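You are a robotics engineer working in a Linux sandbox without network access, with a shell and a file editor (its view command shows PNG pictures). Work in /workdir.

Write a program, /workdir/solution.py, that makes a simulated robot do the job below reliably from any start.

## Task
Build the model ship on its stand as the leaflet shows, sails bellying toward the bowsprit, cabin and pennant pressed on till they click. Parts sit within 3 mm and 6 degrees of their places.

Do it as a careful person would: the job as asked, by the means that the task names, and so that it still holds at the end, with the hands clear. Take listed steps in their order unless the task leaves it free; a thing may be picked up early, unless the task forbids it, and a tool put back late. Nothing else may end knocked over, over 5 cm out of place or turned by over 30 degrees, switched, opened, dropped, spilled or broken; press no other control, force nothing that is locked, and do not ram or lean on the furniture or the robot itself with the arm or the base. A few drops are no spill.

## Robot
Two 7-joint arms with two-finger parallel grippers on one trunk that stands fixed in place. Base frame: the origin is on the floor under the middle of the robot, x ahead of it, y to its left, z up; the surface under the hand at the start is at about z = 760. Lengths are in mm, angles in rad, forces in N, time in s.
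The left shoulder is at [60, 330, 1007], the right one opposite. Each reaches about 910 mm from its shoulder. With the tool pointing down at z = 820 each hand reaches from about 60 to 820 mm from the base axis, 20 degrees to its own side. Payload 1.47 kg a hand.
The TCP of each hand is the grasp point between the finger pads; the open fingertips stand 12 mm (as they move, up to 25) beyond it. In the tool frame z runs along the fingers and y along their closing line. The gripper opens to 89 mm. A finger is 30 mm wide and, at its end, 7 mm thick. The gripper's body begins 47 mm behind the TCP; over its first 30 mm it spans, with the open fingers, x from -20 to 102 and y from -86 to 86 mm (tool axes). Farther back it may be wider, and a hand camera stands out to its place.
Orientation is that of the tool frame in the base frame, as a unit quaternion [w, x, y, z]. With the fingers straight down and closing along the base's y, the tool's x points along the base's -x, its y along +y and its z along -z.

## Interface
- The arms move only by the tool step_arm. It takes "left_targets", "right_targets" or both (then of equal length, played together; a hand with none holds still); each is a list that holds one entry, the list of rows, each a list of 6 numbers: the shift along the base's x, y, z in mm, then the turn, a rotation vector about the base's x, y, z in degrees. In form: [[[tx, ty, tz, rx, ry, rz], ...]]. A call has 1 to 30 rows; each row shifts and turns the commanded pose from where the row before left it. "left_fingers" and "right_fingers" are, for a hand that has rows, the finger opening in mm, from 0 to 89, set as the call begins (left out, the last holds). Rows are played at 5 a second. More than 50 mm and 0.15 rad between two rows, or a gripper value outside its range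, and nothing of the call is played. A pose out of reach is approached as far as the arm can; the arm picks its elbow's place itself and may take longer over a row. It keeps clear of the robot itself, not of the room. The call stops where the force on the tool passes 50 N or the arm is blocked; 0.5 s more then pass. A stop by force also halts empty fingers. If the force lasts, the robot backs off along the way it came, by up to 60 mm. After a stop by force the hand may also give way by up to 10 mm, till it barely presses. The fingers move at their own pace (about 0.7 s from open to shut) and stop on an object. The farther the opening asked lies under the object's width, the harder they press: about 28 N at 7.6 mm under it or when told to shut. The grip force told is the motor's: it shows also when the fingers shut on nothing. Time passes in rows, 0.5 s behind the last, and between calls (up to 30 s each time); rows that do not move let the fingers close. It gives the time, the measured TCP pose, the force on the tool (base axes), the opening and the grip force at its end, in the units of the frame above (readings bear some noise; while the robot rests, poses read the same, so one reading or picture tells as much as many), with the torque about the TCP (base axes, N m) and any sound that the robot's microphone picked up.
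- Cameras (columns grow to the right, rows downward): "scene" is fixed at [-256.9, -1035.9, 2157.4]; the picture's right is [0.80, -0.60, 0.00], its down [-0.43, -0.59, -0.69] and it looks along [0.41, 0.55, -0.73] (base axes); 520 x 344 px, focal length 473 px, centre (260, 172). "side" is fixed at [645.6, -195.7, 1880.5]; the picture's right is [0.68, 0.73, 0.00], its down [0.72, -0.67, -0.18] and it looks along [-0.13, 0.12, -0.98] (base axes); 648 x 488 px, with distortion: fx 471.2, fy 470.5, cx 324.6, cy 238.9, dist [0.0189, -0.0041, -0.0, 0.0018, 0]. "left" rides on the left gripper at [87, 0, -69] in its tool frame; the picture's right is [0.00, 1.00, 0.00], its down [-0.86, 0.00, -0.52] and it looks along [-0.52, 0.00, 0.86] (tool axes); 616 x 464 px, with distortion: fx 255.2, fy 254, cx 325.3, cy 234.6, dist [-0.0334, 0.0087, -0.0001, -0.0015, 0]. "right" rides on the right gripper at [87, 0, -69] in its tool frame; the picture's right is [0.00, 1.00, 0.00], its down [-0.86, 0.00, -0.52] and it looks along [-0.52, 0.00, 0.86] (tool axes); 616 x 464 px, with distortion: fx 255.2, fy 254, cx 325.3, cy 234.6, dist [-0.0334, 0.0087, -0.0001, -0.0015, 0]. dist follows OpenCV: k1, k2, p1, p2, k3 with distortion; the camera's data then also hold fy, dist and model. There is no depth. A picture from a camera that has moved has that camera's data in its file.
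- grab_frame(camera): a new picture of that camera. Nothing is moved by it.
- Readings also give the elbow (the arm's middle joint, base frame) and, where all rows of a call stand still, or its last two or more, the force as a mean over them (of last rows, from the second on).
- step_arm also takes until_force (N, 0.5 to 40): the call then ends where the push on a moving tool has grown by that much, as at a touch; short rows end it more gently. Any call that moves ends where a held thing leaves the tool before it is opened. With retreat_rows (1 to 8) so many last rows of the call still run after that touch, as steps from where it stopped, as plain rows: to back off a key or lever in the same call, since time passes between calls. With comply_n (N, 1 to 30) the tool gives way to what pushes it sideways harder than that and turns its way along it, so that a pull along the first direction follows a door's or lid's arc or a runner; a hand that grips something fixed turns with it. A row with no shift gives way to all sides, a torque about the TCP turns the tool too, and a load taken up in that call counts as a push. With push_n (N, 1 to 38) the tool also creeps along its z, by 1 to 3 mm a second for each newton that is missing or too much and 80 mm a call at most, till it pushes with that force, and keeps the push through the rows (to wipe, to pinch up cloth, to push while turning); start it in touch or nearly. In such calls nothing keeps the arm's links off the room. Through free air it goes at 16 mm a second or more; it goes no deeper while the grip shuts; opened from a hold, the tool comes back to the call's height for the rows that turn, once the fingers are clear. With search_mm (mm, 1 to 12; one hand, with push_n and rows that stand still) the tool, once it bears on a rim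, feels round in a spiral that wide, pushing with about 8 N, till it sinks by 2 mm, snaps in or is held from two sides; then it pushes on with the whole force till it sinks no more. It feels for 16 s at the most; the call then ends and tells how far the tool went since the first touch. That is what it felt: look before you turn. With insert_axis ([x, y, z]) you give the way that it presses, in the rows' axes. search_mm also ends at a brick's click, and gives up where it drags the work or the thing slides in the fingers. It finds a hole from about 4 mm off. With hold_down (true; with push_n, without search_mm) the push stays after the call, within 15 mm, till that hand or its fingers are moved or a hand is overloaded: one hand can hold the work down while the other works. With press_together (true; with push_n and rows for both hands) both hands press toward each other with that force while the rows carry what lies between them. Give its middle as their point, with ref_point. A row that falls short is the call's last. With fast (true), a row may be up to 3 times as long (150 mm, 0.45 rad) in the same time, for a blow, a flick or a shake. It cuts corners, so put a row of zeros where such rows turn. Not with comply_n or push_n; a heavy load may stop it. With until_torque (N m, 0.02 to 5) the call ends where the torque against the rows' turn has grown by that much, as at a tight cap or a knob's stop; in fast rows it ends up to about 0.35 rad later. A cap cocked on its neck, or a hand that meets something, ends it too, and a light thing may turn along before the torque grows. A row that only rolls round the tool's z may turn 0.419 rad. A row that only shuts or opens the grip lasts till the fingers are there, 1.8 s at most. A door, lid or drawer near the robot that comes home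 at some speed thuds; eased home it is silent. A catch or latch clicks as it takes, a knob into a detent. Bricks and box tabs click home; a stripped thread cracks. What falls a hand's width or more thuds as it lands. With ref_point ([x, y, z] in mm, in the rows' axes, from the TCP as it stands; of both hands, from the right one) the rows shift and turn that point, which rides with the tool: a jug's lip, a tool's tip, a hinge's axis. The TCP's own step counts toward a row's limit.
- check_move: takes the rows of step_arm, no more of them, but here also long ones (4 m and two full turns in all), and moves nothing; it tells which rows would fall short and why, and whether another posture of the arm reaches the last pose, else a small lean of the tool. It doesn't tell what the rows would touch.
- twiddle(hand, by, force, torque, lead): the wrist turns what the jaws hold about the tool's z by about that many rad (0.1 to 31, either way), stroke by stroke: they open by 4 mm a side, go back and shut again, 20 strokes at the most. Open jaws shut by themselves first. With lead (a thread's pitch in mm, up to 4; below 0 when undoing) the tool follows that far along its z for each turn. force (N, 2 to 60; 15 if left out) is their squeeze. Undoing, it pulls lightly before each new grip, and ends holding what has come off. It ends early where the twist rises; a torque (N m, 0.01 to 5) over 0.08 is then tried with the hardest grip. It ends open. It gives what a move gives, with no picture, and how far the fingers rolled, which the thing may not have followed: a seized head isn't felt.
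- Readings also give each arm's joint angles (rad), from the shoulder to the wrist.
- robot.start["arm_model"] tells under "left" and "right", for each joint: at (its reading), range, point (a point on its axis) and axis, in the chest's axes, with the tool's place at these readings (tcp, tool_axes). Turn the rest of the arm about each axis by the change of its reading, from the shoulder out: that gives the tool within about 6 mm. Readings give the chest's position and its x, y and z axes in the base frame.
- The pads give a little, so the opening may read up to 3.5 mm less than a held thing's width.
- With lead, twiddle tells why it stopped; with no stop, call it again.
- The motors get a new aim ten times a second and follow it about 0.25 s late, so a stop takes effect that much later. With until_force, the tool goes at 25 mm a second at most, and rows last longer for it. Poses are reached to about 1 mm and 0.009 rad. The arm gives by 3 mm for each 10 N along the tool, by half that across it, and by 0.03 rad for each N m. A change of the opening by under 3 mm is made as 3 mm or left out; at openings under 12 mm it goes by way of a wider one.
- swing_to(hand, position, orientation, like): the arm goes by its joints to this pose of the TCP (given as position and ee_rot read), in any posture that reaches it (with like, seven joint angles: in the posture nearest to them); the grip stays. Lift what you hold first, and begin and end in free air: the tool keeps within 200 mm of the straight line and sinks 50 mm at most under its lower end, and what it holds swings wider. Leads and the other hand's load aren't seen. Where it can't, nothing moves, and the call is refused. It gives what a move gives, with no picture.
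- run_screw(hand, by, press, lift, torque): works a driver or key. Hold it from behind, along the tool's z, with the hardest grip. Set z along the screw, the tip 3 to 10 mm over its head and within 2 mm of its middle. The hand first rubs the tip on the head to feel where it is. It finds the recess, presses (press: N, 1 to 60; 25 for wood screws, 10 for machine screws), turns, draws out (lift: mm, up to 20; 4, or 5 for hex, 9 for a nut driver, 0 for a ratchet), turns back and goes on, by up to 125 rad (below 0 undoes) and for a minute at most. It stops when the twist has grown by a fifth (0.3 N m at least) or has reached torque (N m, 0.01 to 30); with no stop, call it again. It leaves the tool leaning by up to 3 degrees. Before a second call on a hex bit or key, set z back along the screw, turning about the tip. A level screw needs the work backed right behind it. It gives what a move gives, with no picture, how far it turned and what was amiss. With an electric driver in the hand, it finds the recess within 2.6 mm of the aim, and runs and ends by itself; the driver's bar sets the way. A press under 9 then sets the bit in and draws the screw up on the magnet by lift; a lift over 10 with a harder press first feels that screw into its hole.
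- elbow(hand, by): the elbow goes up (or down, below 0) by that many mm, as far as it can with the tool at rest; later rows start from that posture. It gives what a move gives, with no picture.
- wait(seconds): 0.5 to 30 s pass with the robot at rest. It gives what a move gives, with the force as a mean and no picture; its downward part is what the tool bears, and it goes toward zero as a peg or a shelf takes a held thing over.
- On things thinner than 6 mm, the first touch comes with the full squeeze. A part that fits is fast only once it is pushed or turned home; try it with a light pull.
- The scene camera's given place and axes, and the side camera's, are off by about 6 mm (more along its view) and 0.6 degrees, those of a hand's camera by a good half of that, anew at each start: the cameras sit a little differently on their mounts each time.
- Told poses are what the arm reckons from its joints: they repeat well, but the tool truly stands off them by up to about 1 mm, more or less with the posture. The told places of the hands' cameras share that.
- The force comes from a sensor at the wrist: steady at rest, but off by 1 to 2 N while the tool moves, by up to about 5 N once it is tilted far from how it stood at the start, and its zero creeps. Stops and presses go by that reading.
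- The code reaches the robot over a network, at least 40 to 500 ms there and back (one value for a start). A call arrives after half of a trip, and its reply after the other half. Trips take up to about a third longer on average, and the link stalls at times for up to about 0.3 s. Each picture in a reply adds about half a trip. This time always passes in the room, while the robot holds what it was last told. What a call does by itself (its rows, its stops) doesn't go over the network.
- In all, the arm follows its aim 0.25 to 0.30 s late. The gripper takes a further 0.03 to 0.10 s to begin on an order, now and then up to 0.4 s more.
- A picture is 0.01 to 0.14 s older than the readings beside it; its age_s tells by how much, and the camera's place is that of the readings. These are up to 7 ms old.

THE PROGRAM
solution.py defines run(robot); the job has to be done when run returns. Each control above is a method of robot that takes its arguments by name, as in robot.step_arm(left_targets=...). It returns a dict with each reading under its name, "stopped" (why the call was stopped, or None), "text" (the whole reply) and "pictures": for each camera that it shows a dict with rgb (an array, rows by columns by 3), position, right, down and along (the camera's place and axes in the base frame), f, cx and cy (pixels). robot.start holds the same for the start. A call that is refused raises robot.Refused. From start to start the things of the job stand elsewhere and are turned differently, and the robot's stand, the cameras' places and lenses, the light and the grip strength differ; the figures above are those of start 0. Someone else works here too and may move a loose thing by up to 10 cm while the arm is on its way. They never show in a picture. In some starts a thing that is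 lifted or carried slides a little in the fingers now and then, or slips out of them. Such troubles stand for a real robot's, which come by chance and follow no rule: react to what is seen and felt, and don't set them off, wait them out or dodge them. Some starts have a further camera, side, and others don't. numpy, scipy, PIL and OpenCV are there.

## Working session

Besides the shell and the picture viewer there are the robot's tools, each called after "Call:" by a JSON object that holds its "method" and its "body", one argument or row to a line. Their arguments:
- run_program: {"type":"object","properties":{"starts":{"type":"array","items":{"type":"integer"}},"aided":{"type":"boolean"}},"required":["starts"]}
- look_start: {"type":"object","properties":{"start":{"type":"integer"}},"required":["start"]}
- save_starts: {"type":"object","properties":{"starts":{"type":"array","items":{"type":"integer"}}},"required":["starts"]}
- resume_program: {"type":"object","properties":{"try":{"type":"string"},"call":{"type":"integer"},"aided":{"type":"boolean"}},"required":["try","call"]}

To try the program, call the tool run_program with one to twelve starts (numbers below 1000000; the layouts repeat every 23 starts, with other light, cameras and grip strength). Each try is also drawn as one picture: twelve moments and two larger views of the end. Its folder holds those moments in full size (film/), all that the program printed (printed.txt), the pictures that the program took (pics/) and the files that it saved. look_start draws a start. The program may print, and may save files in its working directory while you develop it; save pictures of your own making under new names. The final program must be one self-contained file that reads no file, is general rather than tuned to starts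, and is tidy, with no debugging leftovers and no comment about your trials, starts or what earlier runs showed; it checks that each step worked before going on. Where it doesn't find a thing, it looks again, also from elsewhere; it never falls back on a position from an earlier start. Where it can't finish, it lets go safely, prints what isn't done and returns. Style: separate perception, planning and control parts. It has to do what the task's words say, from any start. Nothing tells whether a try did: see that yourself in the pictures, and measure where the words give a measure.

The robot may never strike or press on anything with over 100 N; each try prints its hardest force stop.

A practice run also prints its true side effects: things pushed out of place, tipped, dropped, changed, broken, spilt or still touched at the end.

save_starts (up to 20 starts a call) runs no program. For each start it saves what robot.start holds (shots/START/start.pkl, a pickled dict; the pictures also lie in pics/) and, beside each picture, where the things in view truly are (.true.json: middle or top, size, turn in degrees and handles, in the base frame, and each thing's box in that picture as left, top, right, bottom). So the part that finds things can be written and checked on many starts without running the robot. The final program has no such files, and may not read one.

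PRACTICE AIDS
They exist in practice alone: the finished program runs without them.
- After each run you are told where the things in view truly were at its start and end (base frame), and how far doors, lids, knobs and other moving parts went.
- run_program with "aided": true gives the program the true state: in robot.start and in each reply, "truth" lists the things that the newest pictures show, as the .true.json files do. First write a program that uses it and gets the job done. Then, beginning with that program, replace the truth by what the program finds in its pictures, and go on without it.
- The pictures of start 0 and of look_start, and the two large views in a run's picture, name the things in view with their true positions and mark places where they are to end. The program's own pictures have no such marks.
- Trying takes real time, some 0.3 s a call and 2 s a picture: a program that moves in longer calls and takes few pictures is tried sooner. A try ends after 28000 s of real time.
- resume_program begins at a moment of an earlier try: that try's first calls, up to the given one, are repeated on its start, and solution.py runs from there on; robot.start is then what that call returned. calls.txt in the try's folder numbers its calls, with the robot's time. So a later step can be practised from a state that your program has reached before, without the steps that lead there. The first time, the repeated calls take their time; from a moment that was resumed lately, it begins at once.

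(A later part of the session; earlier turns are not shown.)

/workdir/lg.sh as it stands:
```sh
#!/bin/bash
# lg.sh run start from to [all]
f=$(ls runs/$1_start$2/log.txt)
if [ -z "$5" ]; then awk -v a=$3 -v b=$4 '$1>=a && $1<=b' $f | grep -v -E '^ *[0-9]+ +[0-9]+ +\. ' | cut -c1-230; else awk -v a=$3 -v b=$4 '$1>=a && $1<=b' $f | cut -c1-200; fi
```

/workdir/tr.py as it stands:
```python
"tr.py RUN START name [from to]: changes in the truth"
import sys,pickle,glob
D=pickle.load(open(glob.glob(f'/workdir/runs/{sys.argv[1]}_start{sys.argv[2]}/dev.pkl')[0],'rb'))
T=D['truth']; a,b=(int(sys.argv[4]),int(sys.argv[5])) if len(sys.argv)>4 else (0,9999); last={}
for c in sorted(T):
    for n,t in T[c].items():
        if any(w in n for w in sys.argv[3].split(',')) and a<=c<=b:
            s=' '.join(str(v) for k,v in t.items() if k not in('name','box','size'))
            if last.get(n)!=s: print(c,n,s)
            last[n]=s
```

Call:
{"method": "run_program", "body": {
  "starts": [37,38,57,28,40,45],
  "aided": true
}}

```text
start 37: the program ran to its end; ended at 1153 s after 630 calls; force stops 0; side effects: none; picture: runs/023_start37/film.png
truly, at the start (base frame, mm): ship stand middle [648.0, 9.0, 784.0], turned -13.0 degrees; ship hull middle [725.0, 310.0, 796.0], turned -90.0 degrees; short mast middle [719.0, -143.0, 777.0], turned -74.0 degrees; tall mast middle [632.0, -411.0, 779.0], turned -160.0 degrees; middle mast middle [739.0, -349.0, 779.0], turned -1.0 degrees; bowsprit middle [616.0, 169.0, 799.0], turned -67.0 degrees; stern cabin middle [547.0, 166.0, 782.0], turned 77.0 degrees; pennant cap middle [571.0, 295.0, 789.0], turned -42.0 degrees; ship parts board middle [665.0, 305.0, 771.0], turned -90.0 degrees
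truly, at the end (base frame, mm): ship stand middle [585.0, -22.0, 784.0], turned -90.0 degrees; ship hull middle [585.0, -21.0, 823.0], turned -90.0 degrees; short mast middle [581.0, 19.0, 888.0], turned -91.0 degrees; tall mast middle [581.0, -31.0, 928.0], turned -91.0 degrees; middle mast middle [580.0, -79.0, 905.0], turned -90.0 degrees; bowsprit middle [584.0, -138.0, 870.0], turned -91.0 degrees; stern cabin middle [585.0, 73.0, 853.0], turned 91.0 degrees; pennant cap middle [585.0, -33.0, 1043.0], turned -91.0 degrees
The ship is built.

start 38: the program ran to its end; ended at 1639 s after 793 calls; force stops 0; side effects: none; picture: runs/023_start38/film.png
truly, at the start (base frame, mm): ship stand middle [700.0, -75.0, 784.0], turned -82.0 degrees; ship hull middle [708.0, 228.0, 796.0], turned -90.0 degrees; short mast middle [760.0, -279.0, 778.0], turned -156.0 degrees; tall mast middle [678.0, -566.0, 777.0], turned -176.0 degrees; middle mast middle [562.0, -288.0, 779.0], turned 55.0 degrees; bowsprit middle [543.0, 88.0, 799.0], turned -161.0 degrees; stern cabin middle [589.0, 277.0, 782.0], turned 105.0 degrees; pennant cap middle [547.0, 198.0, 789.0], turned -90.0 degrees; ship parts board middle [648.0, 223.0, 771.0], turned -90.0 degrees
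truly, at the end (base frame, mm): ship stand middle [628.0, -64.0, 784.0], turned -90.0 degrees; ship hull middle [627.0, -65.0, 823.0], turned -90.0 degrees; short mast middle [624.0, -24.0, 888.0], turned -90.0 degrees; tall mast middle [624.0, -74.0, 928.0], turned -91.0 degrees; middle mast middle [623.0, -123.0, 905.0], turned -91.0 degrees; bowsprit middle [627.0, -182.0, 870.0], turned -89.0 degrees; stern cabin middle [628.0, 29.0, 853.0], turned 90.0 degrees; pennant cap middle [628.0, -77.0, 1043.0], turned -92.0 degrees; side plate middle [630.0, 640.0, 770.0], turned -90.0 degrees
Setback: stopped in row 6 (right hand): the held thing left the tool; the commanded pose is now the measured one.
Setback: the pennant or the ship has shifted.
Setback: the pennant or the ship has shifted.
Setback: stopped in row 6 (right hand): the held thing left the tool; the commanded pose is now the measured one.
Setback: the pennant or the ship has shifted.
The ship is built.

start 57: the program ran to its end; ended at 1534 s after 866 calls; force stops 0; side effects: none; picture: runs/023_start57/film.png
truly, at the start (base frame, mm): ship stand middle [682.0, -177.0, 784.0], turned -178.0 degrees; ship hull middle [725.0, 160.0, 796.0], turned -90.0 degrees; short mast middle [804.0, -333.0, 789.0], turned 53.0 degrees; tall mast middle [566.0, -428.0, 779.0], turned -93.0 degrees; middle mast middle [610.0, -348.0, 779.0], turned 16.0 degrees; bowsprit middle [639.0, 142.0, 799.0], turned -19.0 degrees; stern cabin middle [535.0, 301.0, 780.0], turned -35.0 degrees; pennant cap middle [682.0, 337.0, 765.0], turned 163.0 degrees; ship parts board middle [665.0, 155.0, 771.0], turned -90.0 degrees
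truly, at the end (base frame, mm): ship stand middle [603.0, -110.0, 784.0], turned -90.0 degrees; ship hull middle [603.0, -110.0, 823.0], turned -90.0 degrees; short mast middle [599.0, -69.0, 888.0], turned -90.0 degrees; tall mast middle [599.0, -120.0, 928.0], turned -90.0 degrees; middle mast middle [599.0, -168.0, 905.0], turned -90.0 degrees; bowsprit middle [604.0, -226.0, 870.0], turned -90.0 degrees; stern cabin middle [603.0, -16.0, 853.0], turned 91.0 degrees; pennant cap middle [603.0, -122.0, 1043.0], turned -90.0 degrees; ship parts board middle [665.0, -455.0, 774.0], turned -90.0 degrees; side plate middle [630.0, 590.0, 770.0], turned -90.0 degrees
Setback: the cabin or the ship has shifted.
Setback: stopped (right hand): the held thing left the tool; the commanded pose is now the measured one.
Setback: the arm fell short.
The ship is built.

start 28: the program ran to its end; ended at 1104 s after 578 calls; force stops 0; side effects: none; picture: runs/023_start28/film.png
truly, at the start (base frame, mm): ship stand middle [693.0, -91.0, 784.0], turned 30.0 degrees; ship hull middle [711.0, 197.0, 796.0], turned -94.0 degrees; short mast middle [598.0, -310.0, 779.0], turned 128.0 degrees; tall mast middle [733.0, -272.0, 777.0], turned -7.0 degrees; middle mast middle [646.0, -560.0, 779.0], turned -79.0 degrees; bowsprit middle [626.0, 360.0, 799.0], turned 63.0 degrees; stern cabin middle [567.0, 205.0, 782.0], turned 135.0 degrees; pennant cap middle [655.0, 229.0, 789.0], turned 113.0 degrees; ship parts board middle [651.0, 196.0, 771.0], turned -94.0 degrees
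truly, at the end (base frame, mm): ship stand middle [583.0, -68.0, 784.0], turned -90.0 degrees; ship hull middle [583.0, -67.0, 823.0], turned -90.0 degrees; short mast middle [580.0, -27.0, 888.0], turned -90.0 degrees; tall mast middle [579.0, -77.0, 928.0], turned -91.0 degrees; middle mast middle [579.0, -126.0, 905.0], turned -90.0 degrees; bowsprit middle [583.0, -184.0, 870.0], turned -90.0 degrees; stern cabin middle [583.0, 27.0, 853.0], turned 90.0 degrees; pennant cap middle [583.0, -79.0, 1043.0], turned -90.0 degrees; ship parts board middle [664.0, -413.0, 774.0], turned -88.0 degrees; side plate middle [630.0, 640.0, 770.0], turned -90.0 degrees
The ship is built.

start 40: the program ran to its end; ended at 765 s after 358 calls; force stops 0; side effects: none; picture: runs/023_start40/film.png
truly, at the start (base frame, mm): ship stand middle [620.0, -109.0, 784.0], turned 125.0 degrees; ship hull middle [665.0, 210.0, 796.0], turned -92.0 degrees; short mast middle [515.0, -261.0, 779.0], turned -120.0 degrees; tall mast middle [625.0, -568.0, 777.0], turned -173.0 degrees; middle mast middle [487.0, -367.0, 772.0], turned 60.0 degrees; bowsprit middle [539.0, 220.0, 799.0], turned -89.0 degrees; stern cabin middle [520.0, 114.0, 782.0], turned 29.0 degrees; pennant cap middle [639.0, 17.0, 765.0], turned -1.0 degrees; ship parts board middle [615.0, -405.0, 774.0], turned -90.0 degrees; ship parts board middle [605.0, 207.0, 771.0], turned -92.0 degrees
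truly, at the end (base frame, mm): ship stand middle [563.0, -60.0, 784.0], turned -90.0 degrees; ship hull middle [563.0, -59.0, 823.0], turned -91.0 degrees; short mast middle [515.0, -260.0, 779.0], turned -120.0 degrees; tall mast middle [625.0, -568.0, 777.0], turned -173.0 degrees; middle mast middle [487.0, -367.0, 772.0], turned 60.0 degrees; bowsprit middle [556.0, 99.0, 778.0], turned 125.0 degrees; stern cabin middle [564.0, 35.0, 853.0], turned 89.0 degrees; pennant cap middle [624.0, 401.0, 765.0], turned 26.0 degrees; side plate middle [580.0, 640.0, 770.0], turned -90.0 degrees; ship parts board middle [615.0, -405.0, 774.0], turned -90.0 degrees
Setback: stopped (left hand): the held thing left the tool; the commanded pose is now the measured one.
Setback: there is no way to move the bowsprit.
Setback: there is no way to move the bowsprit.
Setback: there is no way to move the bowsprit.
Setback: there is no way to move the bowsprit.
Setback: there is no way to move the bowsprit.
Setback: there is no way to move the bowsprit.
Setback: there is no way to move the bowsprit.
Not done: the bowsprit is not fitted; the tall mast is not fitted; the short mast is not fitted; the middle mast is not fitted; the pennant is not fitted.

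start 45: the program ran to its end; ended at 1338 s after 623 calls; force stops 0; side effects: none; picture: runs/023_start45/film.png
truly, at the start (base frame, mm): ship stand middle [505.0, 25.0, 784.0], turned 15.0 degrees; ship hull middle [549.0, 344.0, 796.0], turned -90.0 degrees; short mast middle [597.0, -266.0, 777.0], turned -122.0 degrees; tall mast middle [434.0, -413.0, 779.0], turned 161.0 degrees; middle mast middle [389.0, -180.0, 779.0], turned 44.0 degrees; bowsprit middle [474.0, 294.0, 799.0], turned -93.0 degrees; stern cabin middle [417.0, 469.0, 782.0], turned 12.0 degrees; pennant cap middle [459.0, 159.0, 770.0], turned 9.0 degrees; ship parts board middle [489.0, 339.0, 771.0], turned -90.0 degrees; ship parts board middle [486.0, -296.0, 774.0], turned -90.0 degrees; striped menu card middle [744.0, 356.0, 802.0], turned -55.0 degrees
truly, at the end (base frame, mm): ship stand middle [528.0, -18.0, 784.0], turned -90.0 degrees; ship hull middle [527.0, -17.0, 823.0], turned -90.0 degrees; short mast middle [524.0, 23.0, 888.0], turned -91.0 degrees; tall mast middle [523.0, -27.0, 928.0], turned -89.0 degrees; middle mast middle [523.0, -75.0, 905.0], turned -90.0 degrees; bowsprit middle [527.0, -134.0, 870.0], turned -90.0 degrees; stern cabin middle [528.0, 77.0, 853.0], turned -90.0 degrees; pennant cap middle [519.0, -26.0, 1043.0], turned -137.0 degrees; side plate middle [480.0, 740.0, 770.0], turned -90.0 degrees; side plate middle [480.0, -740.0, 770.0], turned -90.0 degrees; ship parts board middle [489.0, 339.0, 771.0], turned -90.0 degrees; wrapped whale biscuit middle [697.0, 547.0, 813.0], turned -54.0 degrees
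Not done: the pennant sits askew.
```

```bash
cd /workdir && export OMP_NUM_THREADS=1 OPENBLAS_NUM_THREADS=1; c=$(grep 'PUT_ON pennant' runs/023_start45/log.txt | head -1 | awk '{print $1}'); ./lg.sh 023 45 $c 700 | grep -v -E 'review_mast|measure|locate_ship' | cut -c1-170 | head -24; grep -A12 'INSERT pennant' runs/023_start45/log.txt | cut -c1-150; python3 tr.py 023 45 pennant $((c+30)) 700 | awk 'NR%3==1' | head -14; ./lg.sh 023 40 240 300 | cut -c1-170 | head -30
```

```text
466   931  JUDGE middle mast True off seat [ 0.   0.2 -1.   0.2 -0.2  0.1]
466   931 PUT_ON pennant
466   931  handover pennant 2s
466   931  handover pennant 3s
466   931  fetching pennant 10s
468   950  TAKE pennant <left w15 at[ 7. 22.  8.] z[-0.3 -0.9 -0.4] y[ 1.  -0.3 -0. ] c4.5>
483   974   FIT76 sight v[93,94,95]  q0 0.71 best 0.71/217 n28 pennant [-0.4  0.7 -0.1 -2.4  7.1  0.4] 
483   974  handover pennant 2s
483   974  handover pennant 3s
483   974  fetching pennant 10s
483   974  TAKE pennant <left w15 at[ 4. 21. -3.] z[-0.1 -0.6  0.8] y[-1.   0.2  0. ] c6.9>
485   989   path left 4s
499  1013   FIT77 sight v[96,97,98]  q0 0.67 best 0.67/207 n28 pennant [ 0.3 -1.3 -0.1  1.  -1.1  0.4] 
506  1028   FIT78 track v[99] True q0 0.29 best 0.51/83 n16 pennant [-1.9  0.9  1.7 -2.5  2.2 -0.9] 
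506  1028  path left 9s
511  1050  TAKE pennant <right w3 at[ 0.  0. 52.] z[ 0.  0. -1.] y[-0. -1. -0.] c3.1>
512  1052   path right 10s
525  1081   FIT79 track v[100,101,102] True q0 0.12 best 0.45/146 n118 pennant [ 3.3 -1.  -1.1  6.7 -2.   5.8] 
533  1098   FIT80 track v[103] True q0 0.25 best 0.70/20 n204 pennant [  -1.4   -0.1    1.9   -0.1    0.4 -129.3] 2s
535  1105  LINE_UP pennant <right w3 at[-1. -1. 53.] z[ 0.  0. -1.] y[-0.8  0.6  0. ] c3.1>
535  1105   path right 4s
549  1129   FIT81 track v[106] False q0 0.59 best 0.69/22 n9 pennant [ 0.6 -0.1  0.2  0.3  0.2 -0.2] 
552  1140   FIT87 track v[107] False q0 0.58 best 0.58/24 n16 pennant [-0.7 -0.2  0.6  0.9 -2.   0.1] 
552  1140  INSERT pennant
552  1140  INSERT pennant
553  1143   . step_ R [ 524.2  -22.6 1090.4] F [-0.8 -0.3  0.3] w 2.8    
554  1145   . step_ R [ 524.5  -22.4 1089.1] F [-0.2  0.1  0.9] w 2.8 {'until_force': 4.0}  7 (right hand): TOUCH; the commanded pose now lies on t 
555  1146   . step_ R [ 524.6  -22.4 1093.6] F [-0.6  0.  -0.1] w 2.8    
556  1147   . step_ R [ 525.1  -17.3 1094.4] F [-0.6  0.1  0.3] w 2.8    
557  1152   . step_ R [ 525.   -17.2 1081.4] F [-0.9  0.3  2.2] w 2.8 {'until_force': 4.0}  21 (right hand): TOUCH; the commanded pose now lies on  
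557  1152  RELEASE pennant
558  1154   . step_ R [ 525.   -17.3 1081.4] F [-1.   0.   2.2] w 2.8    
559  1155   . step_ R [ 525.1  -17.4 1080.2] F [-0.6 -0.4 -0.1] w 14.8 {'right_fingers': 15.2}   
560  1157   . step_ R [ 525.9  -18.6 1144.1] F [-0.4  0.1  0.1] w 14.8    
561  1159  . step_ R [ 525.9  -18.8 1144.4] F [-0.4  0.3  0.2] w 88.8 {'right_fingers': 89.0}   
562  1160  . step_ R [ 500.8  -50.8 1144. ] F [-0.1  0.2  0.4] w 88.8    
565  1164  . step_ R [ 494.9    6.7 1145.3] F [-0.6 -0.2  0.8] w 88.8    
496 pennant cap [459.0, 159.0, 770.0] 9.0 90 [758.0, 782.0]
507 pennant cap [664.0, 264.0, 929.0] 37.0 94 [910.0, 949.0]
510 pennant cap [543.0, 311.0, 856.0] 5.0 106 [839.0, 873.0]
514 pennant cap [478.0, 244.0, 857.0] -2.0 64 [833.0, 881.0]
531 pennant cap [478.0, 245.0, 858.0] -3.0 63 [834.0, 881.0]
537 pennant cap [614.0, 239.0, 910.0] 54.0 47 [882.0, 937.0]
540 pennant cap [520.0, -13.0, 1078.0] 138.0 5 [1057.0, 1100.0]
544 pennant cap [498.0, -40.0, 1078.0] 138.0 5 [1057.0, 1100.0]
550 pennant cap [519.0, -12.0, 1058.0] 138.0 5 [1037.0, 1079.0]
555 pennant cap [518.0, -16.0, 1057.0] 138.0 3 [1036.0, 1078.0]
559 pennant cap [520.0, -12.0, 1044.0] 138.0 0 [1024.0, 1064.0]
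590 pennant cap [517.0, -17.0, 1044.0] 176.0 0 [1024.0, 1064.0]
593 pennant cap [519.0, -26.0, 1044.0] -138.0 0 [1024.0, 1064.0]
600 pennant cap [519.0, -26.0, 1043.0] -137.0 0 [1023.0, 1063.0]
249   433  FIT40 locate_ship v[46,47,48] True q0 0.67 best 0.67/1434 n1 stand [-1.9 -2.  -0.1 -0.1 -0.2 -0.4] 
249   433  FIT41 measure v[46,47,48]  q0.67/338 cabin [ 0.  -0.1 -0.2 -0.2  0.9  0. ] stand [ 0.2  0.2  0.4 -0.  -0.3  0.1] 
249   433  JUDGE cabin True off seat [ 0.3  0.4 -0.5 -1.1 -0.2 -0.1]
249   433 PUT_ON bowsprit
249   433  cornered [562. -61. 762.] h-91 3s
249   433  TAKE bowsprit <left w18 at[ 1.  0. 28.] z[ 0.  0. -1.] y[-0. -1. -0.] c0.8>
262   454   FIT42 sight v[49,50,51]  q0 0.61 best 0.61/371 n28 bowsprit [-0.3 -0.6  0.2  0.   0.1 -0.2] 
269   468   FIT43 track v[52] True q0 0.35 best 0.53/159 n9 bowsprit [ 0.1 -0.1  0.6 -0.5  0.1 -0.2] 
269   468  LINE_UP bowsprit <left w18 at[ 1. -0. 29.] z[-0.  0. -1.] y[-0. -1. -0.] c1.4>
269   468   path left 5s
270   476   RAISED stopped (left hand): the held thing left the tool; the commanded pose is now the measured one ['line_up', 'go_to', 'go', 'hop', 'swing']
270   476 PRINT Setback: stopped (left hand): the held thing left the tool; the commanded pose is now the measured one.
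270   476 RECOVER
271   478 FIND bowsprit
271   478  LOOK_AT  290 3
282   494  FIT44 sight v[53,54,55]  q0 0.40 best 0.67/262 n92 bowsprit ('[545.  61. 776.] h124', 91) 5s
282   494 PUT_ON bowsprit
282   494  cornered [562. -61. 762.] h-91 4s
282   494  fetching bowsprit 5s
282   494  UNBLOCK bowsprit [ 561. -152.  842.] h-91
282   494   FIND bowsprit
282   494    LOOK_AT  290 3
291   520    FIT45 sight v[56,57,58]  q0 0.63 best 0.63/207 n27 bowsprit [ 1.2  0.3  0.1 -0.2 -0.4  0.1] 
291   520   fetching bowsprit 5s
291   520   LAY_ASIDE bowsprit
291   520    RAISED there is no way to move the bowsprit ['lay_aside', 'g', 'relay']
291   520 PRINT Setback: there is no way to move the bowsprit.
291   520 RECOVER
292   536 PUT_ON bowsprit
292   536  cornered [562. -61. 762.] h-91 4s
```

```bash
cd /workdir && export OMP_NUM_THREADS=1 OPENBLAS_NUM_THREADS=1; sed -n '/^class Shape/,$p' src/a_geometry.py | grep -v '^\s*$' | head -90; sed -n '/^def bowsprit_shape/,/^def pennant/p' src/b_shapes.py; grep -n -A12 '^HABITS' src/c_vision2.py
```

```text
class Shape:
    """A rigid thing made of convex pieces."""
    def __init__(self, pieces):
        self.pieces = pieces
        planes, self.first_plane, ends, sides, owner = [], [], [], [], []
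        for index, piece in enumerate(pieces):
            hull = ConvexHull(piece.points)
            _, kept, face = np.unique(hull.equations.round(4), axis=0,
                                      return_index=True, return_inverse=True)
            face = face.ravel() + len(planes)
            self.first_plane.append(len(planes))
            planes.extend(hull.equations[kept])
            for one, corners in enumerate(hull.simplices):
                for corner, other in enumerate(hull.neighbors[one]):
                    if one < other and face[one] != face[other]:
                        ends.append(piece.points[np.delete(corners, corner)])
                        sides.append((face[one], face[other]))
                        owner.append(index)
        self.planes = np.array(planes, np.float32)
        self.edge_ends, self.edge_sides, self.edge_piece = map(np.array, (ends, sides, owner))
        self.exact = np.array([piece.exact for piece in pieces])
        self.corners = np.vstack([piece.points for piece in pieces])
        self.centre = (self.corners.min(0) + self.corners.max(0)) / 2
        self.half_size = self.corners.max(0) - self.centre
        self.radius = np.linalg.norm(self.corners - self.centre, axis=1).max()
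        low, high = (np.array([end(piece.points, 0) for piece in pieces], np.float32) for end in (np.min, np.max))
        self.piece_centres, self.piece_halves = (low + high) / 2, (high - low) / 2
    def cast(self, origin, rays):
        """For rays from one origin: how far each goes till it hits, and which piece it hits."""
        reach = np.full(len(rays), np.inf)
        piece = np.zeros(len(rays), int)
        near = np.linalg.norm(np.cross(unit(rays), self.centre - origin), axis=1) < self.radius
        if near.any():
            slope = rays[near].astype(np.float32) @ self.planes[:, :3].T
            slope[np.abs(slope) < 1e-9] = 1e-9
            cross = -(self.planes @ np.r_[origin, 1]).astype(np.float32) / slope
            enter = np.maximum.reduceat(np.where(slope < 0, cross, -np.inf), self.first_plane, axis=1)
            leave = np.minimum.reduceat(np.where(slope > 0, cross, np.inf), self.first_plane, axis=1)
            enter[(enter > leave) | (enter <= 0)] = np.inf
            reach[near], piece[near] = enter.min(1), enter.argmin(1)
        return reach, piece
    def distance(self, points):
        """How far points are from the thing at least; below zero inside it."""
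        height = np.asarray(points, np.float32) @ self.planes[:, :3].T + self.planes[:, 3]
        return np.maximum.reduceat(height, self.first_plane, axis=1).min(1)
    @cached_property
    def bulk(self):
        """About where the thing's centre of mass is."""
        return np.average(self.piece_centres, 0, [ConvexHull(piece.points).volume for piece in self.pieces])
    @cached_property
    def wire(self):
        """Points along all edges."""
        spacing = max(2.0, self.radius / 45)
        points = np.vstack([np.linspace(start, end, int(np.linalg.norm(end - start) / spacing) + 2)
                            for start, end in self.edge_ends])
        thinned = np.unique((points / spacing).round(), axis=0, return_index=True)[1]
        return np.vstack([points[thinned], self.corners[ConvexHull(self.corners).vertices]])
    def nearest(self, points, limit):
        """How near the points come to the thing, as far as that is under the limit."""
        points = points[(np.abs(points - self.centre) < self.half_size + limit).all(1)].astype(np.float32)
        outside = np.maximum(np.abs(points[:, None] - self.piece_centres) - self.piece_halves, 0)
        boxed = np.sqrt((outside ** 2).sum(-1))
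        near = (boxed < limit).any(1)
        if not near.any():
            return limit
        height = np.maximum.reduceat(points[near] @ self.planes[:, :3].T + self.planes[:, 3], self.first_plane, axis=1)
        return min(np.where(height > 0, np.maximum(height, boxed[near]), height).min(), limit)
    def outline(self, eye, spacing):
        """Points on the pieces' silhouettes as seen from the eye, a given angle apart.
        Gives the points, the outward normals of the planes through the eye that touch the
        pieces there, and the pieces.
        """
        facing = self.planes @ np.r_[eye, 1] > 0
        chosen = (facing[self.edge_sides[:, 0]] != facing[self.edge_sides[:, 1]]) & (self.exact[self.edge_piece] > 0)
        start, end = self.edge_ends[chosen].transpose(1, 0, 2)
        normal = np.cross(unit(start - eye), unit(end - eye))
        total = np.r_[0, np.cumsum(np.linalg.norm(normal, axis=1) + 1e-12)]
        at = np.arange(spacing / 2, total[-1], spacing)
        edge = np.searchsorted(total, at) - 1
        share = (at - total[edge]) / np.diff(total)[edge]
        outward = self.planes[self.edge_sides[chosen], :3].sum(1)
        normal = unit(normal) * np.sign((normal * outward).sum(1))[:, None]
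        points = start[edge] + share[:, None] * (end - start)[edge]
        return points, normal[edge], self.edge_piece[chosen][edge]
    def skin(self, spacing):
        """Points all over the outer surface, with their normals and pieces."""
        random = np.random.default_rng(0)
        points, normals, owner = [], [], []
        for index, piece in enumerate(self.pieces):
            hull = ConvexHull(piece.points)
def bowsprit_shape():
    spar_end, head, stay_end = (59.60, 0, 29.59), (7.83, 0, 59.43), (58.94, 0, 30.60)
    return Shape([Piece("block", "red", box((-11, 16.56), 8.84, (0, 16.48))),
                  Piece("spar", "brown", rod((12, 0, 9.93), spar_end, 3.02, 1.69)),
                  Piece("staff", "brown", rod((7.72, 0, 16), head, 0.62)),
                  Piece("stay", "brown", rod(stay_end, head, 0.70)),
                  Piece("jib", "cream", sheet([(58, 0, 31), (15, 0, 58), (18, 0, 18)], 0.4), 0)])


def pennant_shape():
157:HABITS = {"stand": Habit(("brass",), 150, [(UPRIGHT, 0)], (TABLE, TABLE)),
158-          "hull": Habit(("oak",), 100, [(UPRIGHT, 0)], (BOARD, BOARD)),
159-          "cabin": Habit(("oak", "navy"), 50, [(UPRIGHT, 6)]),
160-          "bowsprit": Habit(("red",), 25, [(UPRIGHT, 4)]),
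161-          "pennant": Habit(("yellow", "red"), 20, [(UPRIGHT, 0), (UPRIGHT, 4)] + ON_ITS_SIDE),
162-          **{name: Habit(("brown",), 20, [(SAILS_DOWN, 12)], (TABLE - 6, BOARD + 20)) for name in MAST_HOLES}}
```

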